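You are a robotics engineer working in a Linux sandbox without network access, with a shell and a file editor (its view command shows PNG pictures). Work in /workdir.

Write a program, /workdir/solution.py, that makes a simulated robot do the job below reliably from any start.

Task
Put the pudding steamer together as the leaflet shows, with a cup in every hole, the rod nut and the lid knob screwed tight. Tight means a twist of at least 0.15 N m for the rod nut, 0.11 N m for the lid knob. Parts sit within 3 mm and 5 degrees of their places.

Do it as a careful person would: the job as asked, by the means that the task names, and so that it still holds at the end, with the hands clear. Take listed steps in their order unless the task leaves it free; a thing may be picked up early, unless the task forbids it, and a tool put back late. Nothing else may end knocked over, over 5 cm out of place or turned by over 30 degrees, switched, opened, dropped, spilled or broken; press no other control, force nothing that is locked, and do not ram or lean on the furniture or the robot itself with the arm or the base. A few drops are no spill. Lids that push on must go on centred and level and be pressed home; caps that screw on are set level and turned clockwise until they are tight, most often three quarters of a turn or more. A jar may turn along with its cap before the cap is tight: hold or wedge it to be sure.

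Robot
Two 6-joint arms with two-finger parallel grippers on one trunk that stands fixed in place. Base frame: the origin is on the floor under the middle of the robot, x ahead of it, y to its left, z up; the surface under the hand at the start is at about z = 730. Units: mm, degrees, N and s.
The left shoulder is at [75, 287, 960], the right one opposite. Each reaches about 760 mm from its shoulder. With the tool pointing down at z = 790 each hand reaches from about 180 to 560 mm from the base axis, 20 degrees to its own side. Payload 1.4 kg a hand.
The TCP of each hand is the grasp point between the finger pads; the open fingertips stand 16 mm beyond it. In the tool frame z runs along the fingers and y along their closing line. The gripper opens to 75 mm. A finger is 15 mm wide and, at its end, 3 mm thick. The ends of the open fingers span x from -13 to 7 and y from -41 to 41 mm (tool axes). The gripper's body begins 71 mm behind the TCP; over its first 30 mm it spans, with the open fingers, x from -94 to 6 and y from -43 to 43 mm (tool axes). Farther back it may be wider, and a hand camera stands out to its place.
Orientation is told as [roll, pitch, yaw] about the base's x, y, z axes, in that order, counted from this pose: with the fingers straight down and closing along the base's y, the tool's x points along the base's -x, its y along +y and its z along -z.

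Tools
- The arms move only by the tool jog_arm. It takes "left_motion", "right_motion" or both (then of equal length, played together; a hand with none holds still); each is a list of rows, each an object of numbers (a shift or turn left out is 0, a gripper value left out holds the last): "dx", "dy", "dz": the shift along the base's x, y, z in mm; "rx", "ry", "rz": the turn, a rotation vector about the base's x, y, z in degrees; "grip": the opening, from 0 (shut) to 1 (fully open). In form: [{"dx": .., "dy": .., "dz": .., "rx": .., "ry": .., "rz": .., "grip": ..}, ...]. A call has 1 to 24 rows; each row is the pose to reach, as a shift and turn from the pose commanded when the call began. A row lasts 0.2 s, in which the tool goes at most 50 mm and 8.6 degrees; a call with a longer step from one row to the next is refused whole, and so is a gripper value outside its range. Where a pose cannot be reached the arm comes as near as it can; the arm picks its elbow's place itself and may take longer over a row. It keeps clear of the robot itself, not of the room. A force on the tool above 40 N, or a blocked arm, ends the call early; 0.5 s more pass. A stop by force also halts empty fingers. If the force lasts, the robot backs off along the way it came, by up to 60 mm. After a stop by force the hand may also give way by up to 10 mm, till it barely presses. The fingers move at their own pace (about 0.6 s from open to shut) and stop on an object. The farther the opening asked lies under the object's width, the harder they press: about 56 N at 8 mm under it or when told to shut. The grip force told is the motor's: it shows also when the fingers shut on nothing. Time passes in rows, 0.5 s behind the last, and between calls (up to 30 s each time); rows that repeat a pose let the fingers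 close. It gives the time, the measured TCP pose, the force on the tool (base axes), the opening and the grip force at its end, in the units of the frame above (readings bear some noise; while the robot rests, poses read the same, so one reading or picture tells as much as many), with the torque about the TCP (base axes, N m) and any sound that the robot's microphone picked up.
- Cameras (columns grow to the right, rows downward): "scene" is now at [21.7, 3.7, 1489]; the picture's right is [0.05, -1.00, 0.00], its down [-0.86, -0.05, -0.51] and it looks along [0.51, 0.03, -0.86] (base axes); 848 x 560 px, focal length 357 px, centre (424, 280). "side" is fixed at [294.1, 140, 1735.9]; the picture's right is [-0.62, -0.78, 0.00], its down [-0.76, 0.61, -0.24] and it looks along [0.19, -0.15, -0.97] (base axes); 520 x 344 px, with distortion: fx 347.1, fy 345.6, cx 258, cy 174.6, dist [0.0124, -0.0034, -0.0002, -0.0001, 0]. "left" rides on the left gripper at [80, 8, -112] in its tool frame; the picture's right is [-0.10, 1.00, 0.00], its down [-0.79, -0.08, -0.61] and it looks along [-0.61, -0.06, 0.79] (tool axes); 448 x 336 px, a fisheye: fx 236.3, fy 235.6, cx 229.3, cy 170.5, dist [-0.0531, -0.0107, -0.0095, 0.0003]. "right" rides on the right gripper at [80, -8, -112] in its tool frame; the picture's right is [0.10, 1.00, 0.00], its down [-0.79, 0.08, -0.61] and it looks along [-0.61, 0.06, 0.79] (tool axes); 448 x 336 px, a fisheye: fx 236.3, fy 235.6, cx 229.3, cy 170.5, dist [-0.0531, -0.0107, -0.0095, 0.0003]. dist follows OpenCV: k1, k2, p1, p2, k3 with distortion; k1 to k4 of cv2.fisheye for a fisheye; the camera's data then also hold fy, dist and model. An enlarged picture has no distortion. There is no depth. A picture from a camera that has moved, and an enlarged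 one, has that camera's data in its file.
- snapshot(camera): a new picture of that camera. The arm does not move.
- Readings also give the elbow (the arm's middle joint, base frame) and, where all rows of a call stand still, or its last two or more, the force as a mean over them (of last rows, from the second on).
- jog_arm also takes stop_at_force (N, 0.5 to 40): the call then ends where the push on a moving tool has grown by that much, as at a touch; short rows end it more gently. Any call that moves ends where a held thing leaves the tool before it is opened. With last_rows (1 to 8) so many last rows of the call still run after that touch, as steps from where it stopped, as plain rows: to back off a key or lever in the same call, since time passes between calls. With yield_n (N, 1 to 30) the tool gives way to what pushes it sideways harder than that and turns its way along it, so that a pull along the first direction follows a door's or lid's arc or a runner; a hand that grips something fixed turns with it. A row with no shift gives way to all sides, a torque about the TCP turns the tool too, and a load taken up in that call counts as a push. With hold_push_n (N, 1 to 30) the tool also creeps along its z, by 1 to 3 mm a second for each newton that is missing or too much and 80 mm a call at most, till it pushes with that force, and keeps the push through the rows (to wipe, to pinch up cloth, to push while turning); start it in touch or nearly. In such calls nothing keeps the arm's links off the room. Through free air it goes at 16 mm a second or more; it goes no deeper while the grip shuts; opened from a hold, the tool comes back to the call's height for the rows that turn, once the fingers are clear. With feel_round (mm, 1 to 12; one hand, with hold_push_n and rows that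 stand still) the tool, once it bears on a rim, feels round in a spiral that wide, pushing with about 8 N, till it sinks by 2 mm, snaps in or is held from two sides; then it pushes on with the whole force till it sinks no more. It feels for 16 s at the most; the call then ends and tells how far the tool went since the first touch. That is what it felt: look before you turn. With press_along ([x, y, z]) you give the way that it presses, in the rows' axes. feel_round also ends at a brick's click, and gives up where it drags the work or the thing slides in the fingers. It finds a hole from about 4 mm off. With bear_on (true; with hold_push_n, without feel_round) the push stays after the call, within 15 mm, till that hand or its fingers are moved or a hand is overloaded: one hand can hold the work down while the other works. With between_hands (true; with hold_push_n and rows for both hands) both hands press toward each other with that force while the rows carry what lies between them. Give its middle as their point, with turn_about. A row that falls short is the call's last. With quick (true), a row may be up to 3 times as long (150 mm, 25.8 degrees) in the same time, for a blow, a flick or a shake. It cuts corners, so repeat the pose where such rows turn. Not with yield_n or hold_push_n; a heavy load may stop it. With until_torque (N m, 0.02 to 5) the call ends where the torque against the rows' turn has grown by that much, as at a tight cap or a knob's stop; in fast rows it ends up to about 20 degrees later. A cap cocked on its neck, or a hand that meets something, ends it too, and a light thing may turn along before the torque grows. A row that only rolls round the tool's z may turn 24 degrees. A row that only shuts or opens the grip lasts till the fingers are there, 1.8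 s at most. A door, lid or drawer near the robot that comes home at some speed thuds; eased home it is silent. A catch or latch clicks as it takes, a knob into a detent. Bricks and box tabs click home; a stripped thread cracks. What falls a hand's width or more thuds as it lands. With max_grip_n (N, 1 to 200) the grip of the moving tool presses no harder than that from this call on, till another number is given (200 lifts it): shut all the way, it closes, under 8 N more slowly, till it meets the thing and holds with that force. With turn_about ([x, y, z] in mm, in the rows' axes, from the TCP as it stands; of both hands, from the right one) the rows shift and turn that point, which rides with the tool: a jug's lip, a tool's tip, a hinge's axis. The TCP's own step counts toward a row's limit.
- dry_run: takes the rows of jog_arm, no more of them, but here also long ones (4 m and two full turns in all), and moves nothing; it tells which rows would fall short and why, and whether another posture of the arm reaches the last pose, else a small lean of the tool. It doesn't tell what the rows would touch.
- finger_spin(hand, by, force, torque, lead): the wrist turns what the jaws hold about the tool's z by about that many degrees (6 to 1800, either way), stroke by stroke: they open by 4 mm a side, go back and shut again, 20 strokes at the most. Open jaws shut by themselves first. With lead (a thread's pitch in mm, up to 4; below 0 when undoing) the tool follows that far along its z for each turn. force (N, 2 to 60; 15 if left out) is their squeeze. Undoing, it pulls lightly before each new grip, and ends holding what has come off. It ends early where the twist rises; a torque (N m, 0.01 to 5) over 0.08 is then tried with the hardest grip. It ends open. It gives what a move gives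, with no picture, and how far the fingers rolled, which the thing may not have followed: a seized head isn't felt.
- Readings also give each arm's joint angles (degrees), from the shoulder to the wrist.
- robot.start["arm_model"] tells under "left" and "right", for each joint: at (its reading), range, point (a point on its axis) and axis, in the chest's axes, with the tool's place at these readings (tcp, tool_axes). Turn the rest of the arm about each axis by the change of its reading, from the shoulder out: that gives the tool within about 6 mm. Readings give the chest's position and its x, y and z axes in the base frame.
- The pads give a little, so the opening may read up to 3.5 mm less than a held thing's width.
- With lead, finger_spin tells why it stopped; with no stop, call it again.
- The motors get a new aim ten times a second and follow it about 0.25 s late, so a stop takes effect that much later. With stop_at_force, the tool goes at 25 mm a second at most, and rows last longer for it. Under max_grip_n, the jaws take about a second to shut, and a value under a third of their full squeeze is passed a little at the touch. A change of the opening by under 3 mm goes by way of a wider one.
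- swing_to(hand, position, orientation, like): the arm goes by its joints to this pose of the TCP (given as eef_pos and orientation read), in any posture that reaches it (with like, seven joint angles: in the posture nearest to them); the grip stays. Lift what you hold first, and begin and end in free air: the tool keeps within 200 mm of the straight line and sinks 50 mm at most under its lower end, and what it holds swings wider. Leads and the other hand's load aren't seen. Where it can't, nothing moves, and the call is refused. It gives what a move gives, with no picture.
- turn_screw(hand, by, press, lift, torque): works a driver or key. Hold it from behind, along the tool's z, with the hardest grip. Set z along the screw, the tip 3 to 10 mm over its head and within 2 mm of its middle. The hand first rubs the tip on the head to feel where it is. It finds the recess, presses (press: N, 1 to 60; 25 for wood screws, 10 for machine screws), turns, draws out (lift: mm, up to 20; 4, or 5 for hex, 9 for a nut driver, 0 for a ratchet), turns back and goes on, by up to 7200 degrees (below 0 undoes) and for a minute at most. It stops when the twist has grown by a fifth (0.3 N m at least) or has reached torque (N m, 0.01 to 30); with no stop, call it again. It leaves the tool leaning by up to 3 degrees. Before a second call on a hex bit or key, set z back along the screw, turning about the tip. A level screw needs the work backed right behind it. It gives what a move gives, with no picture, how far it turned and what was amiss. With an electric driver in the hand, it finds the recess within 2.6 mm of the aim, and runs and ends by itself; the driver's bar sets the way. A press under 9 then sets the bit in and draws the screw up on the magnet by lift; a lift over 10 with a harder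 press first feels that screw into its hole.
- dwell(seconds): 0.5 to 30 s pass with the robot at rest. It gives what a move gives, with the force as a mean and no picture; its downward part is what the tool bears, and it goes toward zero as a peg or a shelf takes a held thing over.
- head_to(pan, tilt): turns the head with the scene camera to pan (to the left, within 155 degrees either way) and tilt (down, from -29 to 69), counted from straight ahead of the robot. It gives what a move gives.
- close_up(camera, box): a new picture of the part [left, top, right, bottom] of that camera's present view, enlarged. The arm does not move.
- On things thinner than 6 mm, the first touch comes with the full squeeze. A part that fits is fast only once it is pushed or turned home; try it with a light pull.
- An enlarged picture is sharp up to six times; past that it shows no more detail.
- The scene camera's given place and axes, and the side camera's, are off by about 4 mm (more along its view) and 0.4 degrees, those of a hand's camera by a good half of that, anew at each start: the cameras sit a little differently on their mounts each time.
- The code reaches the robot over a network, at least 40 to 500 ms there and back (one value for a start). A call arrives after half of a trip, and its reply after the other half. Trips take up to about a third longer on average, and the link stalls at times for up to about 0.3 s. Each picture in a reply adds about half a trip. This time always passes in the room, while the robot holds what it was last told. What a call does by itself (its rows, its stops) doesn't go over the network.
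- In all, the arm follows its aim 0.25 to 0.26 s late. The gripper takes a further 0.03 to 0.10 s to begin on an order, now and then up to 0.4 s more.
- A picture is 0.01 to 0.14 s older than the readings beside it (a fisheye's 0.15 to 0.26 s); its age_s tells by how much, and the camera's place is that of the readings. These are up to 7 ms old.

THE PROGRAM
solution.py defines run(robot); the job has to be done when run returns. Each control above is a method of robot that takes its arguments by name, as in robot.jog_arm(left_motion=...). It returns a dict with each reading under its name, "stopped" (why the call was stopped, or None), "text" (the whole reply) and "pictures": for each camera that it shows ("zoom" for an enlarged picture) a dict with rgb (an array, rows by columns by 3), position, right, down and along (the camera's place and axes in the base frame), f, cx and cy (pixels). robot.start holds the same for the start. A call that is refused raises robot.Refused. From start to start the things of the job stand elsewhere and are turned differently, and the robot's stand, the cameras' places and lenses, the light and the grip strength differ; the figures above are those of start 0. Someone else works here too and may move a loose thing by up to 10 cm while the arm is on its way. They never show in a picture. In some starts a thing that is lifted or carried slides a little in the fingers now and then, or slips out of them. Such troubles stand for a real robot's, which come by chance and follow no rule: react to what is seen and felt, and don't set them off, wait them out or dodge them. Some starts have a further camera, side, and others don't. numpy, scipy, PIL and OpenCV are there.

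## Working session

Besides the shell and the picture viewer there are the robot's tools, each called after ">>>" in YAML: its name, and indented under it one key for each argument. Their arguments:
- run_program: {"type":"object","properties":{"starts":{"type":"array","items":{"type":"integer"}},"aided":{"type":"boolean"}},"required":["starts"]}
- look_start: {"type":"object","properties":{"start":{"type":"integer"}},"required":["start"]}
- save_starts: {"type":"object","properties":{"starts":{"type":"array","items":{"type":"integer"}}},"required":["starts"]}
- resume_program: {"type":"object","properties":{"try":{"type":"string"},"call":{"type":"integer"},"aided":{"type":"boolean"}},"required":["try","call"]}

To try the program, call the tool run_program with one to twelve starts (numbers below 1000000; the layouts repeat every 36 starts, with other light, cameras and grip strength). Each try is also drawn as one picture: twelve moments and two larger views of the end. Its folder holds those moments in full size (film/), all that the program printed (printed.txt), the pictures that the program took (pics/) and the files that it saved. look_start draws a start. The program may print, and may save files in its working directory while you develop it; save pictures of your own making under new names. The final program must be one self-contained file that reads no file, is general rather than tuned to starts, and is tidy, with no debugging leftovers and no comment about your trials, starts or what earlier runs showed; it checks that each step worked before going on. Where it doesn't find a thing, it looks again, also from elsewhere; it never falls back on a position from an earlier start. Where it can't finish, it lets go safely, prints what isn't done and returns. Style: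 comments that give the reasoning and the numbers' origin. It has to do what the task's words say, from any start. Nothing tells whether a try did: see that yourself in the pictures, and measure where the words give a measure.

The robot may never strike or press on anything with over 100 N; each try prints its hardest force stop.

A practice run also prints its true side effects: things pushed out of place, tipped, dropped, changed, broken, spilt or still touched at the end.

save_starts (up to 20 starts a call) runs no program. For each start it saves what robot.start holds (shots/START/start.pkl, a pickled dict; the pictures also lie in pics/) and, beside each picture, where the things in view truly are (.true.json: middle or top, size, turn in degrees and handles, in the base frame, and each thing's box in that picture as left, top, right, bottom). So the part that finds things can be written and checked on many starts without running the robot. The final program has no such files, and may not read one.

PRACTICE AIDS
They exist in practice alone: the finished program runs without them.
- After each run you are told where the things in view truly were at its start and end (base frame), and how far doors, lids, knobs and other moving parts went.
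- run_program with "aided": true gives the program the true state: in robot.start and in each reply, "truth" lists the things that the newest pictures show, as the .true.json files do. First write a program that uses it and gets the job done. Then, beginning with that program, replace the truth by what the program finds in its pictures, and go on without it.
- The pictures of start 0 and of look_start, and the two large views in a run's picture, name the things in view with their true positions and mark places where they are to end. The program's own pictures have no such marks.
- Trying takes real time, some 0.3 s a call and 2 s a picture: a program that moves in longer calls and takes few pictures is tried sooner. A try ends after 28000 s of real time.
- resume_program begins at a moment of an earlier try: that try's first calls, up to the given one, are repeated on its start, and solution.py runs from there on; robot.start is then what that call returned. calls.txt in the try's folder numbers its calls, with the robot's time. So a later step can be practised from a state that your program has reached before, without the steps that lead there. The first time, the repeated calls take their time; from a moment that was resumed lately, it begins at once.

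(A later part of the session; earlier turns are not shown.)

View /tmp/m.png

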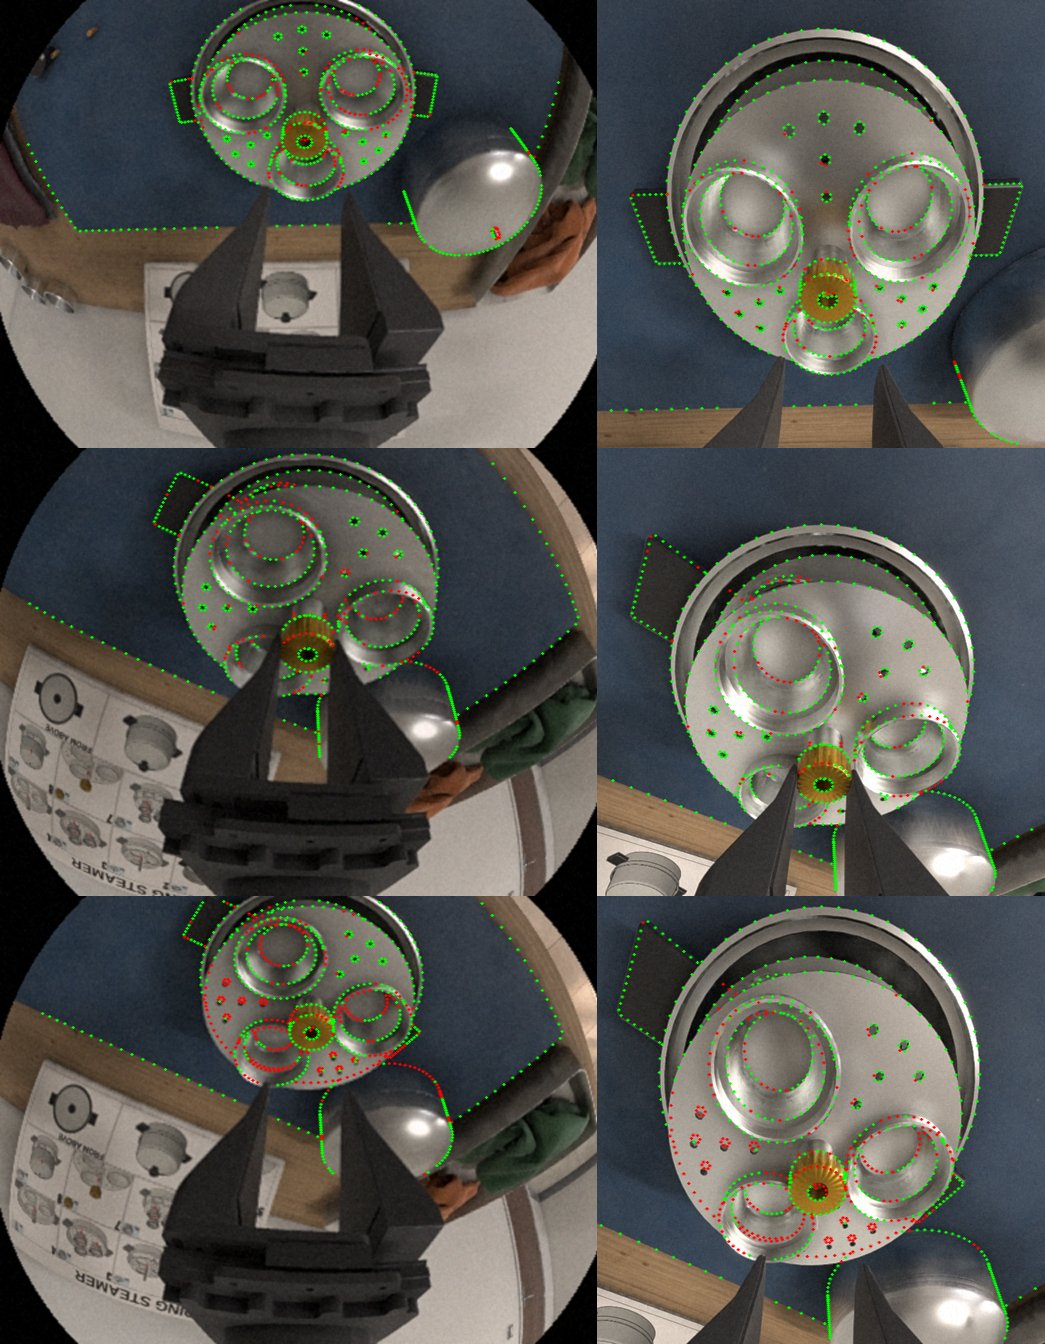

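```bash
cd /workdir; cat src/s7_planner.py; sed -n 30,116p src/s1_geometry.py
```

```text
# ======================================================================================
# Planning: which arm pinches a part, from which side, and by way of which spot if it
# lies on its side or cannot go straight to its seat.
# ======================================================================================

PINCH = np.array([1.0, 0.0, 9.0])  # the middle of the pads' ends, in the tool's axes; they reach 8 mm deeper

HOVER = 25.0  # from this height over the first gate, the camera sees past the held part
RUN_UP = 12.0  # a travel ends this far above the place where the hand is to land
FIRST_TURN = 90.0  # a threaded part is turned this far before it is first let go

# A way to take a part: its pose in the tool's axes and, on a detour, where it is let go and how it then rests.
Move = namedtuple("Move", "cost arm hold goal rest", defaults=(None, None))


def cheapest(options, *checks):
    """Options, given with a cost, in the order of their full cost. Each check adds to it, and runs only when it matters."""
    heap = [(cost, index, 0, option) for index, (cost, option) in enumerate(options)]
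    heapq.heapify(heap)
    while heap and heap[0][0] < np.inf:
        cost, index, passed, option = heapq.heappop(heap)
        if passed == len(checks):
            yield cost, option
        else:
            heapq.heappush(heap, (cost + checks[passed](option), index, passed + 1, option))


def standing(part):
    return lean_of(part.pose) < 45


def way_off(part):
    """The way along which the fingers come and go: the part's own axis, unless it lies on its side."""
    axis = part.pose[:3, 2]
    return axis * np.sign(axis[2]) if abs(axis[2]) > 0.7 else UP


def pinching(point, axes):
    return pose(axes, point - axes @ PINCH)


def headroom(part, tool):
    """How far the fingers must be drawn back from this pose to clear the part's top by 8 mm."""
    return (part.skin() @ way_off(part)).max() - carry(tool, PINCH) @ way_off(part) + 16


def upright_pitch(hold):
    """The tool's pitch at which a part that is held like this stands upright."""
    return np.degrees(np.arctan2(-hold[0, 2], -hold[2, 2]))


def wide_opening(name):
    return min(HANDLING[name].width + 16, 66)


def narrow_opening(name):
    return HANDLING[name].width + 8


class Planner:
    def __init__(self, scene, arms):
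        self.scene, self.arms = scene, arms
        self.attempt, self.failures = None, []  # the last grip as (arm, part's name, tool's axes), and those that ended in trouble

    def strain(self, arm, tool, opening, rise, way=UP, spare=(), reserve=True):
        """The cost of a pose and of the way down to it: none with 5 mm of room, endless without room or out of reach.
        A plan keeps some of both in reserve, as the part will sit a little differently in the fingers."""
        top = shifted(tool, rise * way)
        if not arm.reaches(tool, top, margin=3 if reserve else 0.5):
            return np.inf
        points = carry(tool, Gripper(opening).points())
        points = np.concatenate([points + height * way for height in (0, 12, 30)])
        room = self.scene.distance(points, spare)
        if room <= (0 if reserve else -3):
            return np.inf
        stretched = not arm.reaches(shifted(top, 10 * unit(top[:3, 3] - arm.shoulder)), margin=5)
        return 2 * max(0, 5 - room) + 3 * np.clip(5 - self.scene.room_beside(points), 0, 5) + 4 * stretched + 5 * self.blind(arm, tool)

    def blind(self, arm, tool):
        """Whether the robot's own shelf hides what is between the fingers from the hand's camera."""
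        return self.scene.room_at_robot(carry(tool, np.linspace(arm.mount[:3, 3], [25, 0, 16], 30))) < 2

    def distrust(self, arm, name, axes):
        """The cost of a grip's being like those that ended in trouble, so that the next try goes another way."""
        return sum(1 + 3 * np.exp(-(length(turn_of(axes @ failed.T)) / 25) ** 2)
                   for *which, failed in self.failures if which == [arm, name])

    @staticmethod
    def awkwardness(arm, point, yaw, pitch):
        """An arm is surest near its shoulder, with its hand pointing away from it and a little forward."""
        return abs(pitch - 12) / 8 + abs(wrap(yaw - heading(point - arm.shoulder))) / 30 + level_distance(point, arm.shoulder) / 200

    def grips(self, part, *checks):
        """The ways to pinch a part, the easiest first, as (cost, (arm, hold))."""
        lean, way, height = lean_of(part.pose), way_off(part), HANDLING[part.name].height
        lying = 45 <= lean <= 135
        if lean >= 45:  # on its side or on its head, a part is pinched farther from its top
            height = min(height, part.shape.height - (4.5 if lying else 10))
        options = []
        for arm, pitch, lift in itertools.product(self.arms, range(-35, 56, 5), (0, 3)):
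            if lying:
                yaws = heading(part.pose[:3, 2]) + np.array([0, 180])
            else:
                yaws = heading(part.place() - arm.shoulder) + np.arange(-105, 106, 15)
            for yaw in yaws:
                tool = pinching(part.place(height) + lift * way, swing(UP, way) @ tool_axes(yaw, pitch))
                cost = self.awkwardness(arm, part.place(), yaw, pitch) + lift + self.distrust(arm, part.name, tool[:3, :3])
                options.append((cost, (arm, inverse(tool) @ part.pose)))

        def strain(option):
            tool = part.pose @ inverse(option[1])
            return self.strain(option[0], tool, wide_opening(part.name), max(35, headroom(part, tool) + RUN_UP), way, [part])

        return cheapest(options, strain, *checks)

    def delivery(self, arm, hold, seat, spare=(), reserve=True):
        """The cost of bringing a part that is held like this to its seat, and the turn it should have there."""
        place, sweep = seat.place(), FIRST_TURN * (seat.name in THREADS)
        ahead = heading(place - arm.shoulder) - heading(inverse(hold)[:3, 1]) + 90 + sweep / 2  # the tool then points outward
        yaws = ahead + np.arange(-90, 91, 15) if seat.yaws() is None else seat.yaws()

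        def strain(yaw):
            first, last = (pose(rz(angle), place) @ inverse(hold) for angle in (yaw, yaw - sweep))
            if not arm.reaches(last, margin=3 if reserve else 0.5):
                return np.inf
            return self.strain(arm, first, narrow_opening(seat.name), HANDLING[seat.name].gates[0][0] + HOVER + RUN_UP, UP, spare, reserve)

        return next(cheapest([(abs(wrap(yaw - ahead)) / 30, yaw) for yaw in yaws], strain), (np.inf, None))

    def direct(self, part, seat):
        """The best move straight to the seat, or None."""
        known = {}

        def delivery(option):
            arm, hold = option
            key = (arm, *np.round(hold[:3, 2:] if seat.yaws() is None else hold, 2).ravel())  # a round part's turn is all one
            if key not in known:
                known[key] = self.delivery(arm, hold, seat, [part])[0] + level_distance(seat.place(), arm.shoulder) / 200
            return known[key]

        return next((Move(cost, *option) for cost, option in self.grips(part, delivery)), None) if standing(part) else None

    def spots(self, arm, name, spare):
        """Free places on the board for a part, well apart, each with a cost: they should be roomy and handy for the arm."""
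        radius, others = SHAPES[name].radius, [self.scene.board] + [part for part in self.scene.parts if part not in spare]
        margin = min(radius + 25, 70)
        options, found = [], []
        for point in level_grid(self.scene.board.pose, margin - BOARD_HALF[0], BOARD_HALF[0] - margin, BOARD_HALF[1] - margin, 20.0).reshape(-1, 3):
            rim = point + [radius * toward(angle) + height * UP for angle in range(0, 360, 30) for height in (5, 24)]
            room = min(part.distance(np.r_[rim, [point + 5 * UP]]) for part in others)
            if room > 12:
                options.append((abs(level_distance(point, arm.shoulder) - 400) / 50 + max(0, 45 - room) / 10, point))
        for cost, point in cheapest(options):
            if all(level_distance(point, other) > 50 for _, other in found):
                found.append((cost, point))
        return found[:12]

    def set_downs(self, arm, name, hold, spots, lying, spare=()):
        """Ways to put a held part down, upright or on its side, the easiest first.
        Let go at up to half its tipping angle, a small part rocks upright."""
        shape = SHAPES[name]
        upright = upright_pitch(hold)
        tipping = np.degrees(np.arctan2(shape.outline[1, 0], 0.55 * shape.height))
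        leans = [] if lying else [(0, 0)]
        if name in LEANS:
            leans += [(LEANS[name][0], 0), (95, 3)] if lying else [(tipping / 4, 1), (tipping / 2, 2)]
        options = []
        for (lean, extra), (cost, spot), aside in itertools.product(leans, spots, range(-90, 91, 30)):
            yaw, pitch = heading(spot - arm.shoulder) + aside, upright - np.sign(upright) * lean
            if -40 < pitch < 56:
                final = upright - np.sign(upright) * LEANS[name][0] if lying else upright
                goal, rest = (resting(shape, tool_axes(yaw, angle) @ hold[:3, :3], spot) for angle in (pitch, final))
                options.append((cost + extra + self.awkwardness(arm, spot, yaw, pitch), (goal, rest)))

        def strain(option):
            return self.strain(arm, option[0] @ inverse(hold), wide_opening(name), 45, spare=spare)

        return (Move(cost, arm, hold, *option) for cost, option in cheapest(options, strain))

    def detour(self, part, seat, steps=1):
        """The first of so many moves that end with the part upright on a spot from which it can go to its seat, or None."""
        spots = {arm: self.spots(arm, part.name, [part]) for arm in self.arms}

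        def moves(cost, arm, hold):
            return (move._replace(cost=cost + move.cost) for move in self.set_downs(arm, part.name, hold, spots[arm], steps > 1, [part]))

        start, tried = part.pose, set()
        try:
            for move in heapq.merge(*(moves(cost, *option) for cost, option in self.grips(part)), key=lambda move: move.cost):
                key = tuple(np.round(move.rest[:3, 2:], 1).ravel())
                if key not in tried:
                    tried.add(key)
                    part.pose = move.rest
                    onward = self.detour(part, seat, steps - 1) if steps > 1 else self.direct(part, seat)
                    part.pose = start
                    if onward:
                        return move._replace(cost=move.cost + onward.cost)
                    if len(tried) > 8:
                        break
        finally:
            part.pose = start
        return None

    def choose(self, seat):
        """The part to take next for a seat, and how. One that has got into the pan is in the way, and goes first."""
        parts = [part for part in self.scene.loose() if part.name == seat.name]
        if not parts:
            raise Trouble(f"a {seat.name} has not been found")
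        parts = [part for part in parts if self.scene.in_pan(part)] or parts
        moves = [(move, part) for part in parts for move in [self.direct(part, seat)] if move]
        for steps, part in itertools.product((1, 2), sorted(parts, key=lambda part: lean_of(part.pose))):
            if any(move.cost < 20 * steps for move, _ in moves):  # each set-down on a detour adds about this much
                break
            moves += [(move, part) for move in [self.detour(part, seat, steps)] if move]
        if not moves:
            self.scene.ruled_out += [(part.name, part.middle()) for part in parts]  # perhaps it is a mirage
            raise Trouble(f"no arm can bring the {seat.name} to its seat")
        return min(moves, key=lambda entry: entry[0].cost)

    def strokes(self, part):
        """The arm, the pitch and the half of the sweep for turning a threaded part."""
        point = part.place(HANDLING[part.name].height)

        def strain(option):
            arm, pitch, half = option
            tools = [pinching(point, tool_axes(heading(point - arm.shoulder) + aside, pitch)) for aside in np.linspace(-half, half, 5)]
            return self.distrust(arm, part.name, tools[-1][:3, :3]) + max(
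                self.strain(arm, tool, wide_opening(part.name), 42, spare=[part]) for tool in tools)

        options = [((70 - half) / 8 + abs(pitch - 12) / 8 + level_distance(point, arm.shoulder) / 200, (arm, pitch, half))
                   for arm, pitch, half in itertools.product(self.arms, range(0, 51, 5), range(70, 20, -10))]
        for _, option in cheapest(options, strain):
            return option
        raise Trouble(f"no arm can turn the {part.name}")

    def pull(self):
        """How far to slide the pan, clear of the other parts, so that it is handy for both arms. Beyond
        540 mm from its shoulder a hand has to lean so far forward that it hardly gets over the pan's rim."""
        pan, board = self.scene.one("pan"), self.scene.board
        body = np.r_[pan.skin(), carry(pan.pose, pan.shape.edges[:, PLACE])]

        def cost(shift):
            near, far = sorted(level_distance(pan.place() + shift, arm.shoulder) for arm in self.arms)
            return max(0, near - 510) + 0.3 * max(0, far - 560) + 0.1 * length(shift) + 15 * (length(shift) > 0)

        def blocked(shift):
            points = np.concatenate([body + share * shift for share in np.linspace(0, 1, 1 + int(length(shift) / 8))[1:]] or [body])
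            on_board = (abs(carry(inverse(board.pose), pan.place() + shift)[:2]) < BOARD_HALF - 60).all()
            clear = all(part.distance(points) > min(12, part.distance(body) - 1) for part in [board] + self.scene.loose())
            return 0 if length(shift) == 0 or (on_board and clear) else np.inf

        shifts = [np.array([x, y, 0.0]) for x in range(-240, 1, 10) for y in range(-150, 151, 10)]
        return next(cheapest([(cost(shift), shift) for shift in shifts], blocked))[1]


def rx(angle):
    return turn([angle, 0, 0])


def ry(angle):
    return turn([0, angle, 0])


def rz(angle):
    return turn([0, 0, angle])


def pose(rotation=np.eye(3), place=(0, 0, 0)):
    result = np.eye(4)
    result[:3, :3], result[:3, 3] = rotation, place
    return result


def inverse(frame):
    return pose(frame[:3, :3].T, -frame[:3, :3].T @ frame[:3, 3])


def carry(frame, points):
    """Points given in a frame, told in that frame's parent."""
    return np.asarray(points, float) @ frame[:3, :3].T + frame[:3, 3]


def shifted(frame, shift):
    return pose(frame[:3, :3], frame[:3, 3] + shift)


def turned(frame, rotation, pivot):
    return pose(rotation @ frame[:3, :3], rotation @ (frame[:3, 3] - pivot) + pivot)


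def nudged(frame, step, pivot=None):
    """A pose after a step of three shifts and three turns, the turns about the pivot."""
    return shifted(turned(frame, turn(step[3:]), frame[:3, 3] if pivot is None else pivot), step[:3])


def step_between(start, end):
    return np.r_[end[:3, 3] - start[:3, 3], turn_of(end[:3, :3] @ start[:3, :3].T)]


def length(vector):
    return float(np.linalg.norm(vector))


def unit(vectors):
    return vectors / (np.linalg.norm(vectors, axis=-1, keepdims=True) + 1e-12)


def heading(vector):
    return float(np.degrees(np.arctan2(vector[1], vector[0])))


def toward(angle):
    """The level unit vector with this heading."""
    return rz(angle)[:, 0]


def wrap(angle, period=360.0):
    return (angle + period / 2) % period - period / 2


def level_distance(start, end):
    return length((end - start)[:2])


def lean_of(frame):
    """The angle between a pose's z axis and the vertical."""
    return float(np.degrees(np.arccos(np.clip(frame[2, 2], -1, 1))))


def swing(start, end):
    """The shortest rotation that takes one unit vector to another."""
    axis = np.cross(start, end)
    return turn(unit(axis) * np.degrees(np.arctan2(length(axis), start @ end)))


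def tool_axes(yaw, pitch):
    """The tool's axes with the closing line level and the fingers pitched forward from straight down."""
    return rz(yaw) @ ry(-pitch) @ DOWN
```

```bash
cd /workdir; sed -n 75,226p src/s3_vision.py; grep -h -B1 'see_stack=' runs/03[0-4]*/log.txt | grep locate | grep -oE '(foot|flat):[0-9]+:[0-9.]+' | awk -F: '$2>60{print $3}' | sort -n | tr '\n' ' '
```

```text
    def __init__(self, pictures, camera, parts, freedoms, screens=(), minor=()):
        self.pictures, self.camera, self.parts, self.screens = pictures, camera, list(parts), list(screens)
        self.freedoms, self.major = list(freedoms) + list(minor), len(freedoms)
        self.columns = np.cumsum([0] + [freedom.basis.shape[1] for freedom in self.freedoms])
        self.state = np.zeros(self.columns[-1])  # in standard deviations
        self.spread = np.eye(len(self.state))
        self.views = []

    def pose_of(self, body, minor=True):
        result = body.pose
        for index in reversed(range(len(self.freedoms) if minor else self.major)):
            freedom, state = self.freedoms[index], self.state[self.columns[index]:self.columns[index + 1]]
            if body in freedom.bodies:
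                result = nudged(result, freedom.basis @ state, freedom.pivot)
        return result

    def draw(self):
        """Find the edge points in sight, their pixels, and how these move with the state."""
        camera = self.pose_of(self.camera)
        eye, to_camera = camera[:3, 3], inverse(camera)
        poses = {body: self.pose_of(body) for body in self.parts + self.screens}
        edges = [part.shape.edges_from(poses[part], eye) for part in self.parts]
        owner = np.repeat(np.arange(len(edges)), [len(rows) for rows in edges])
        edges = np.concatenate(edges)
        wanted = np.any([picture.inside(picture.project(carry(to_camera, edges[:, PLACE])))
                         for picture in self.pictures], axis=0)
        for body, frame in poses.items():
            if body in self.parts and isinstance(body.shape, Gripper):
                continue  # only its outline is drawn
            back = inverse(frame)
            wanted[wanted] = ~body.shape.hides(carry(back, edges[wanted, PROBE]), carry(back, eye))
        edges, owner = edges[wanted], owner[wanted]
        motion = np.zeros((len(edges), 3, len(self.state)))
        for freedom, first, last in zip(self.freedoms, self.columns, self.columns[1:]):
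            share = np.array([float(part in freedom.bodies) - (self.camera in freedom.bodies) for part in self.parts])
            lever = (edges[:, PLACE] - freedom.pivot)[:, :, None]
            swept = np.cross(np.radians(freedom.basis[3:])[None], lever, axis=1)
            motion[:, :, first:last] = share[owner, None, None] * (freedom.basis[:3] + swept)
        self.views = []
        for picture in self.pictures:
            pixels = picture.project(carry(to_camera, edges[:, PLACE]))
            seen = picture.inside(pixels)
            rows, pixels = edges[seen], pixels[seen]
            lens = np.stack([picture.project(carry(to_camera, rows[:, PLACE] + 0.01 * axis)) - pixels
                             for axis in np.eye(3)], axis=2) / 0.01
            normal = unit(np.einsum("nij,nj->ni", lens, rows[:, TANGENT])) @ [[0, 1], [-1, 0]]
            normal *= np.where(np.einsum("ni,nij,nj->n", normal, lens, rows[:, INWARD]) < 0, -1, 1)[:, None]
            self.views.append(dict(picture=picture, pixels=pixels, normal=normal, owner=owner[seen],
                                   motion=lens @ motion[seen], edges=rows,
                                   noise=np.hypot(0.3, rows[:, SLACK] * np.linalg.norm(lens, axis=(1, 2)) / 1.4)))

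    def score(self, steps, blur, shading=1.0):
        """How well edges of the right direction and shading lie under the drawn ones, for each trial step."""
        total, count = np.zeros(len(steps)), 0
        for view in self.views:
            if not len(view["pixels"]):
                continue
            every = slice(None, None, 1 + len(view["pixels"]) // 250)
            zoom = view["picture"].focal[0] / min(picture.focal[0] for picture in self.pictures)
            level = int(np.clip(np.round(np.log2(blur * zoom)), 0, 4))
            pixels = view["pixels"][every] + np.einsum("nij,kj->kni", view["motion"][every], steps, optimize=True)
            x, y = view["normal"][every].T
            shade = shading * view["edges"][every, SHADE]
            wanted = np.stack([x * x - y * y, 2 * x * y, shade * x, shade * y], 1).astype(np.float32)
            total += sample(view["picture"].field(level), pixels / 2 ** level).reshape(len(steps), -1) @ wanted.ravel()
            count += len(wanted)
        return total / max(count, 1)

    def search(self):
        """Try random states from the whole doubt, then ever nearer round the best, on ever finer edges."""
        self.draw()
        widest = min(picture.focal[0] for picture in self.pictures)
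        rows = np.concatenate([np.einsum("ni,nij->nj", view["normal"], view["motion"])
                               * widest / view["picture"].focal[0] for view in self.views])
        if len(rows) < 8:
            return self
        rows[:, self.columns[self.major]:] = 0
        power, ways = np.linalg.eigh(rows.T @ rows / len(rows))
        power, ways = power[-self.columns[self.major]:], ways[:, -self.columns[self.major]:]
        effect = np.sqrt(np.maximum(power, 1e-9))  # pixels for one standard deviation along each way
        finest = widest / max(picture.focal[0] for picture in self.pictures)
        blur, seeds, width = max(effect.max() / 4, finest), np.zeros((1, len(effect))), 1.3 * np.ones(len(effect))
        tries = int(np.clip(150 * np.prod(np.maximum(effect / blur, 1)), 200, 5000))
        while True:
            steps = seeds[:, None] + RANDOM.normal(size=(len(seeds), tries, len(effect))) * width * (effect > blur / 3)
            steps[:, 0] = seeds
            steps = steps.reshape(-1, len(effect))
            merit = self.score(steps @ ways.T, blur) - 0.004 * ((self.state + steps @ ways.T) ** 2).sum(1)
            order = np.argsort(-merit)
            kept = [order[0]]
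            for index in order[1:300]:
                if len(kept) < 8 and np.linalg.norm((steps[kept] - steps[index]) * effect, axis=1).min() > 1.5 * blur:
                    kept.append(index)
            if blur < 0.75 * finest:
                break
            seeds, tries, width, blur = steps[kept], 120, np.minimum(0.7, 0.6 * blur / effect), blur * 0.6
        self.state = self.state + ways @ steps[order[0]]
        return self

    @staticmethod
    def match(view, reach):
        """Distance along each normal to the likeliest edge within reach, and that edge's strength."""
        offsets = np.linspace(-1, 1, 25) * reach[:, None]
        slopes = sample(view["picture"].slopes, view["pixels"][:, None] + offsets[..., None] * view["normal"][:, None])
        x, y = view["normal"].T[:, :, None, None]
        across, along = slopes[..., :2] * x + slopes[..., 2:] * y, slopes[..., 2:] * x - slopes[..., :2] * y
        strength = np.linalg.norm(across, axis=2)
        merit = np.sqrt(np.maximum(strength - np.linalg.norm(along, axis=2), 0))
        merit *= np.where(across[..., 0] * view["edges"][:, SHADE, None] < 0, 0.4, 1.0)
        merit *= np.exp(-(offsets / reach[:, None]) ** 2)
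        peak = (strength[:, 1:-1] >= strength[:, :-2]) & (strength[:, 1:-1] > strength[:, 2:])
        best, each = (merit[:, 1:-1] * peak).argmax(1) + 1, np.arange(len(reach))
        before, at, after = (strength[each, best + k] for k in (-1, 0, 1))
        fine = np.clip(0.5 * (before - after) / (before - 2 * at + after - 1e-9), -1, 1) * reach / 12
        found = peak[each, best - 1] & (at > 1.5 * np.linalg.norm(along[each, best], axis=1))
        return offsets[each, best] + fine, at * found

    def refine(self, reaches=(5, 3.5, 2.5, 2, 2)):
        """Least squares on the distances to the nearest edges; those far off count for little."""
        for reach in reaches:
            self.draw()
            self.views = [view for view in self.views if len(view["pixels"])]
            if not self.views:
                break
            for view in self.views:
                view["gap"], view["strength"] = self.match(view, reach + 1.5 * view["noise"])
                view["rows"] = np.einsum("ni,nij->nj", view["normal"], view["motion"])
            rows, gap, noise, strength, owner = (np.concatenate([view[key] for view in self.views])
                                                 for key in ("rows", "gap", "noise", "strength", "owner"))
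            # A part's errors go together, so however many points it has, they count as 30 at most.
            trust = strength ** 2 / (strength ** 2 + 5.0 ** 2)
            trust *= np.minimum(1, 30 / (np.bincount(owner, trust) + 1e-9))[owner] / noise ** 2
            step = np.zeros(len(self.state))
            for tolerance in (0.6 * reach, 0.4 * reach, 0.25 * reach, 0.2 * reach):
                weight = trust / (1 + ((gap - rows @ step) / (tolerance + 1.5 * noise)) ** 2) ** 2
                self.spread = np.linalg.inv(rows.T @ (rows * weight[:, None]) + np.eye(len(step)))
                step = self.spread @ (rows.T @ (weight * gap) - self.state)
            self.state = self.state + step
            for view in self.views:
                view["met"] = (view["strength"] > 2.5) & (abs(view["gap"] - view["rows"] @ step) < 0.4 + 1.5 * view["noise"])
        return self

    def count(self, part):
        return sum(int((view["owner"] == self.parts.index(part)).sum()) for view in self.views)

    def support(self, part):
        """The share of a part's edge points in sight that lie on an edge of the picture."""
        met = sum(int(view["met"][view["owner"] == self.parts.index(part)].sum()) for view in self.views)
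        return met / max(self.count(part), 10)


0.28 0.32 0.39 0.41 0.45 0.48 0.67 0.68 0.69 0.71 0.71 0.72 0.73 0.74 0.75 0.78 0.79 0.79 0.79 0.80 0.81 0.81 0.81 0.83 0.83 0.83 0.83 0.84 0.84 0.85 0.85 0.85 0.85 0.85 0.86 0.86 0.86 0.86 0.86 0.86 0.86 0.87 0.87 0.87 0.87 0.87 0.88 0.88 0.88 0.88 0.88 0.88 0.88 0.88 0.88 0.88 0.89 0.89 0.89 0.89 0.89 0.89 0.89 0.89 0.89 0.89 0.89 0.89 0.89 0.90 0.90 0.90 0.90 0.90 0.90 0.91 0.91 0.91 0.91 0.91 0.91 0.91 0.91 0.91 0.91 0.92 0.92 0.92 0.92 0.92 0.92 0.92 0.92 0.92 0.92 0.92 0.92 0.92 0.92 0.92 0.92 0.93 0.93 0.93 0.93 0.93 0.93 0.93 0.93 0.94 0.94 0.94 0.94 0.95 0.95 0.96 0.97 0.97 0.97 0.97 0.99 1.00 1.00 1.00 1.00 1.00 1.00 
```

```bash
cd /workdir; rm -rf /tmp/src_v4; cp -r src /tmp/src_v4; cat dev/ed.py; cat dev/lib.py; sed -n 55,75p src/s3_vision.py
```

```text
def sub(f,a,b,n=1):
    p=f'/workdir/src/{f}.py' if '/' not in f else f; s=open(p).read(); assert s.count(a)>=1,(f,a); assert n!=1 or s.count(a)==1,(f,a,s.count(a)); open(p,'w').write(s.replace(a,b))
# loads the sections of the solution into this namespace
import glob as _g, pickle, time, sys, os
for _f in sorted(_g.glob('/workdir/src/s[0-9]*.py')):
    exec(compile(open(_f).read(),_f,'exec'))
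np.set_printoptions(precision=2,suppress=True,linewidth=170)
from PIL import Image
NAMES={'steamer pan':'pan','footed tier':'footed tier','spacer tube':'tube','flat tier':'flat tier','pudding cup':'cup','domed lid':'lid','rod nut':'nut','lid knob':'knob','steamer board':'board'}
def load(f): return pickle.load(open(f,'rb'))
def truth_parts(truth):
    out=[]
    for t in truth:
        n=NAMES.get(t['name'])
        if not n: continue
        c=np.array(t['centre'],float); z=t['foot_top_z'][0]
        if n=='board': b=Body(pose(rz(t['yaw']+90),[c[0],c[1],742]),n)
        else: b=Body(pose(rz(t['yaw']+(90 if 'tier' in n else 0)),[c[0],c[1],z]),n)
        b.tilt=t['tilt']; b.centre=c; out.append(b)
    return out
def overlay(fit,k=0,sc=1.0,crop=None,r=1.0):
    v=fit.views[k]; im=cv2.resize(v['picture'].rgb,None,fx=sc,fy=sc,interpolation=cv2.INTER_CUBIC)
    met=v.get('met',np.ones(len(v['pixels']),bool))
    for (u,w),m in zip(v['pixels'],met):
        cv2.circle(im,(int((u+.5)*sc*16-8),int((w+.5)*sc*16-8)),int(16*r),(0,255,0) if m else (255,0,0),-1,cv2.LINE_AA,4)
    if crop is not None:
        u,w=((v['pixels'].min(0)+v['pixels'].max(0))/2*sc).astype(int); im=np.array(Image.fromarray(im).crop((u-crop//2,w-crop//2,u+crop//2,w+crop//2)))
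    return im
def sheet(ims,cols,out='/tmp/m.png',labels=None):
    w=max(i.shape[1] for i in ims);h=max(i.shape[0] for i in ims); W=np.zeros((h*(-(-len(ims)//cols)),w*cols,3),np.uint8)
    for k,i in enumerate(ims):
        W[k//cols*h:k//cols*h+i.shape[0],k%cols*w:k%cols*w+i.shape[1]]=i
        if labels: cv2.putText(W,str(labels[k]),(k%cols*w+3,k//cols*h+13),cv2.FONT_HERSHEY_SIMPLEX,.45,(255,255,0),1,cv2.LINE_AA)
    Image.fromarray(W).save(out)
def section(pic,cam,frame,rmax,z0,z1,sc=10):
    """resample a picture on the axial plane of a part that faces the camera"""
    loc=carry(inverse(frame),cam[:3,3]); e=toward(heading(loc)+90)
    r,z=np.meshgrid(np.arange(-rmax,rmax,1/sc),np.arange(z1,z0,-1/sc))
    im=sample(pic.rgb,pic.project(carry(inverse(cam)@frame,r[...,None]*e+z[...,None]*UP)))
    return im


def sample(image, pixels):
    """Values of an image at a two-dimensional array of pixels."""
    return cv2.remap(image, pixels.astype(np.float32), None, cv2.INTER_LINEAR, borderMode=cv2.BORDER_CONSTANT)


class Freedom:
    """How some bodies may have moved together: each column of the basis is one standard deviation."""

    def __init__(self, bodies, basis, pivot=None):
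        self.bodies = bodies
        self.pivot = bodies[0].pose[:3, 3].copy() if pivot is None else pivot
        basis = np.asarray(basis, float)
        self.basis = np.diag(basis)[:, basis > 0] if basis.ndim == 1 else basis


class Fit:
    """The poses that make the drawn edges of some parts meet the edges in pictures from one camera.
    Screens only hide things. Minor freedoms are too small to be searched; they only take up small errors."""
```

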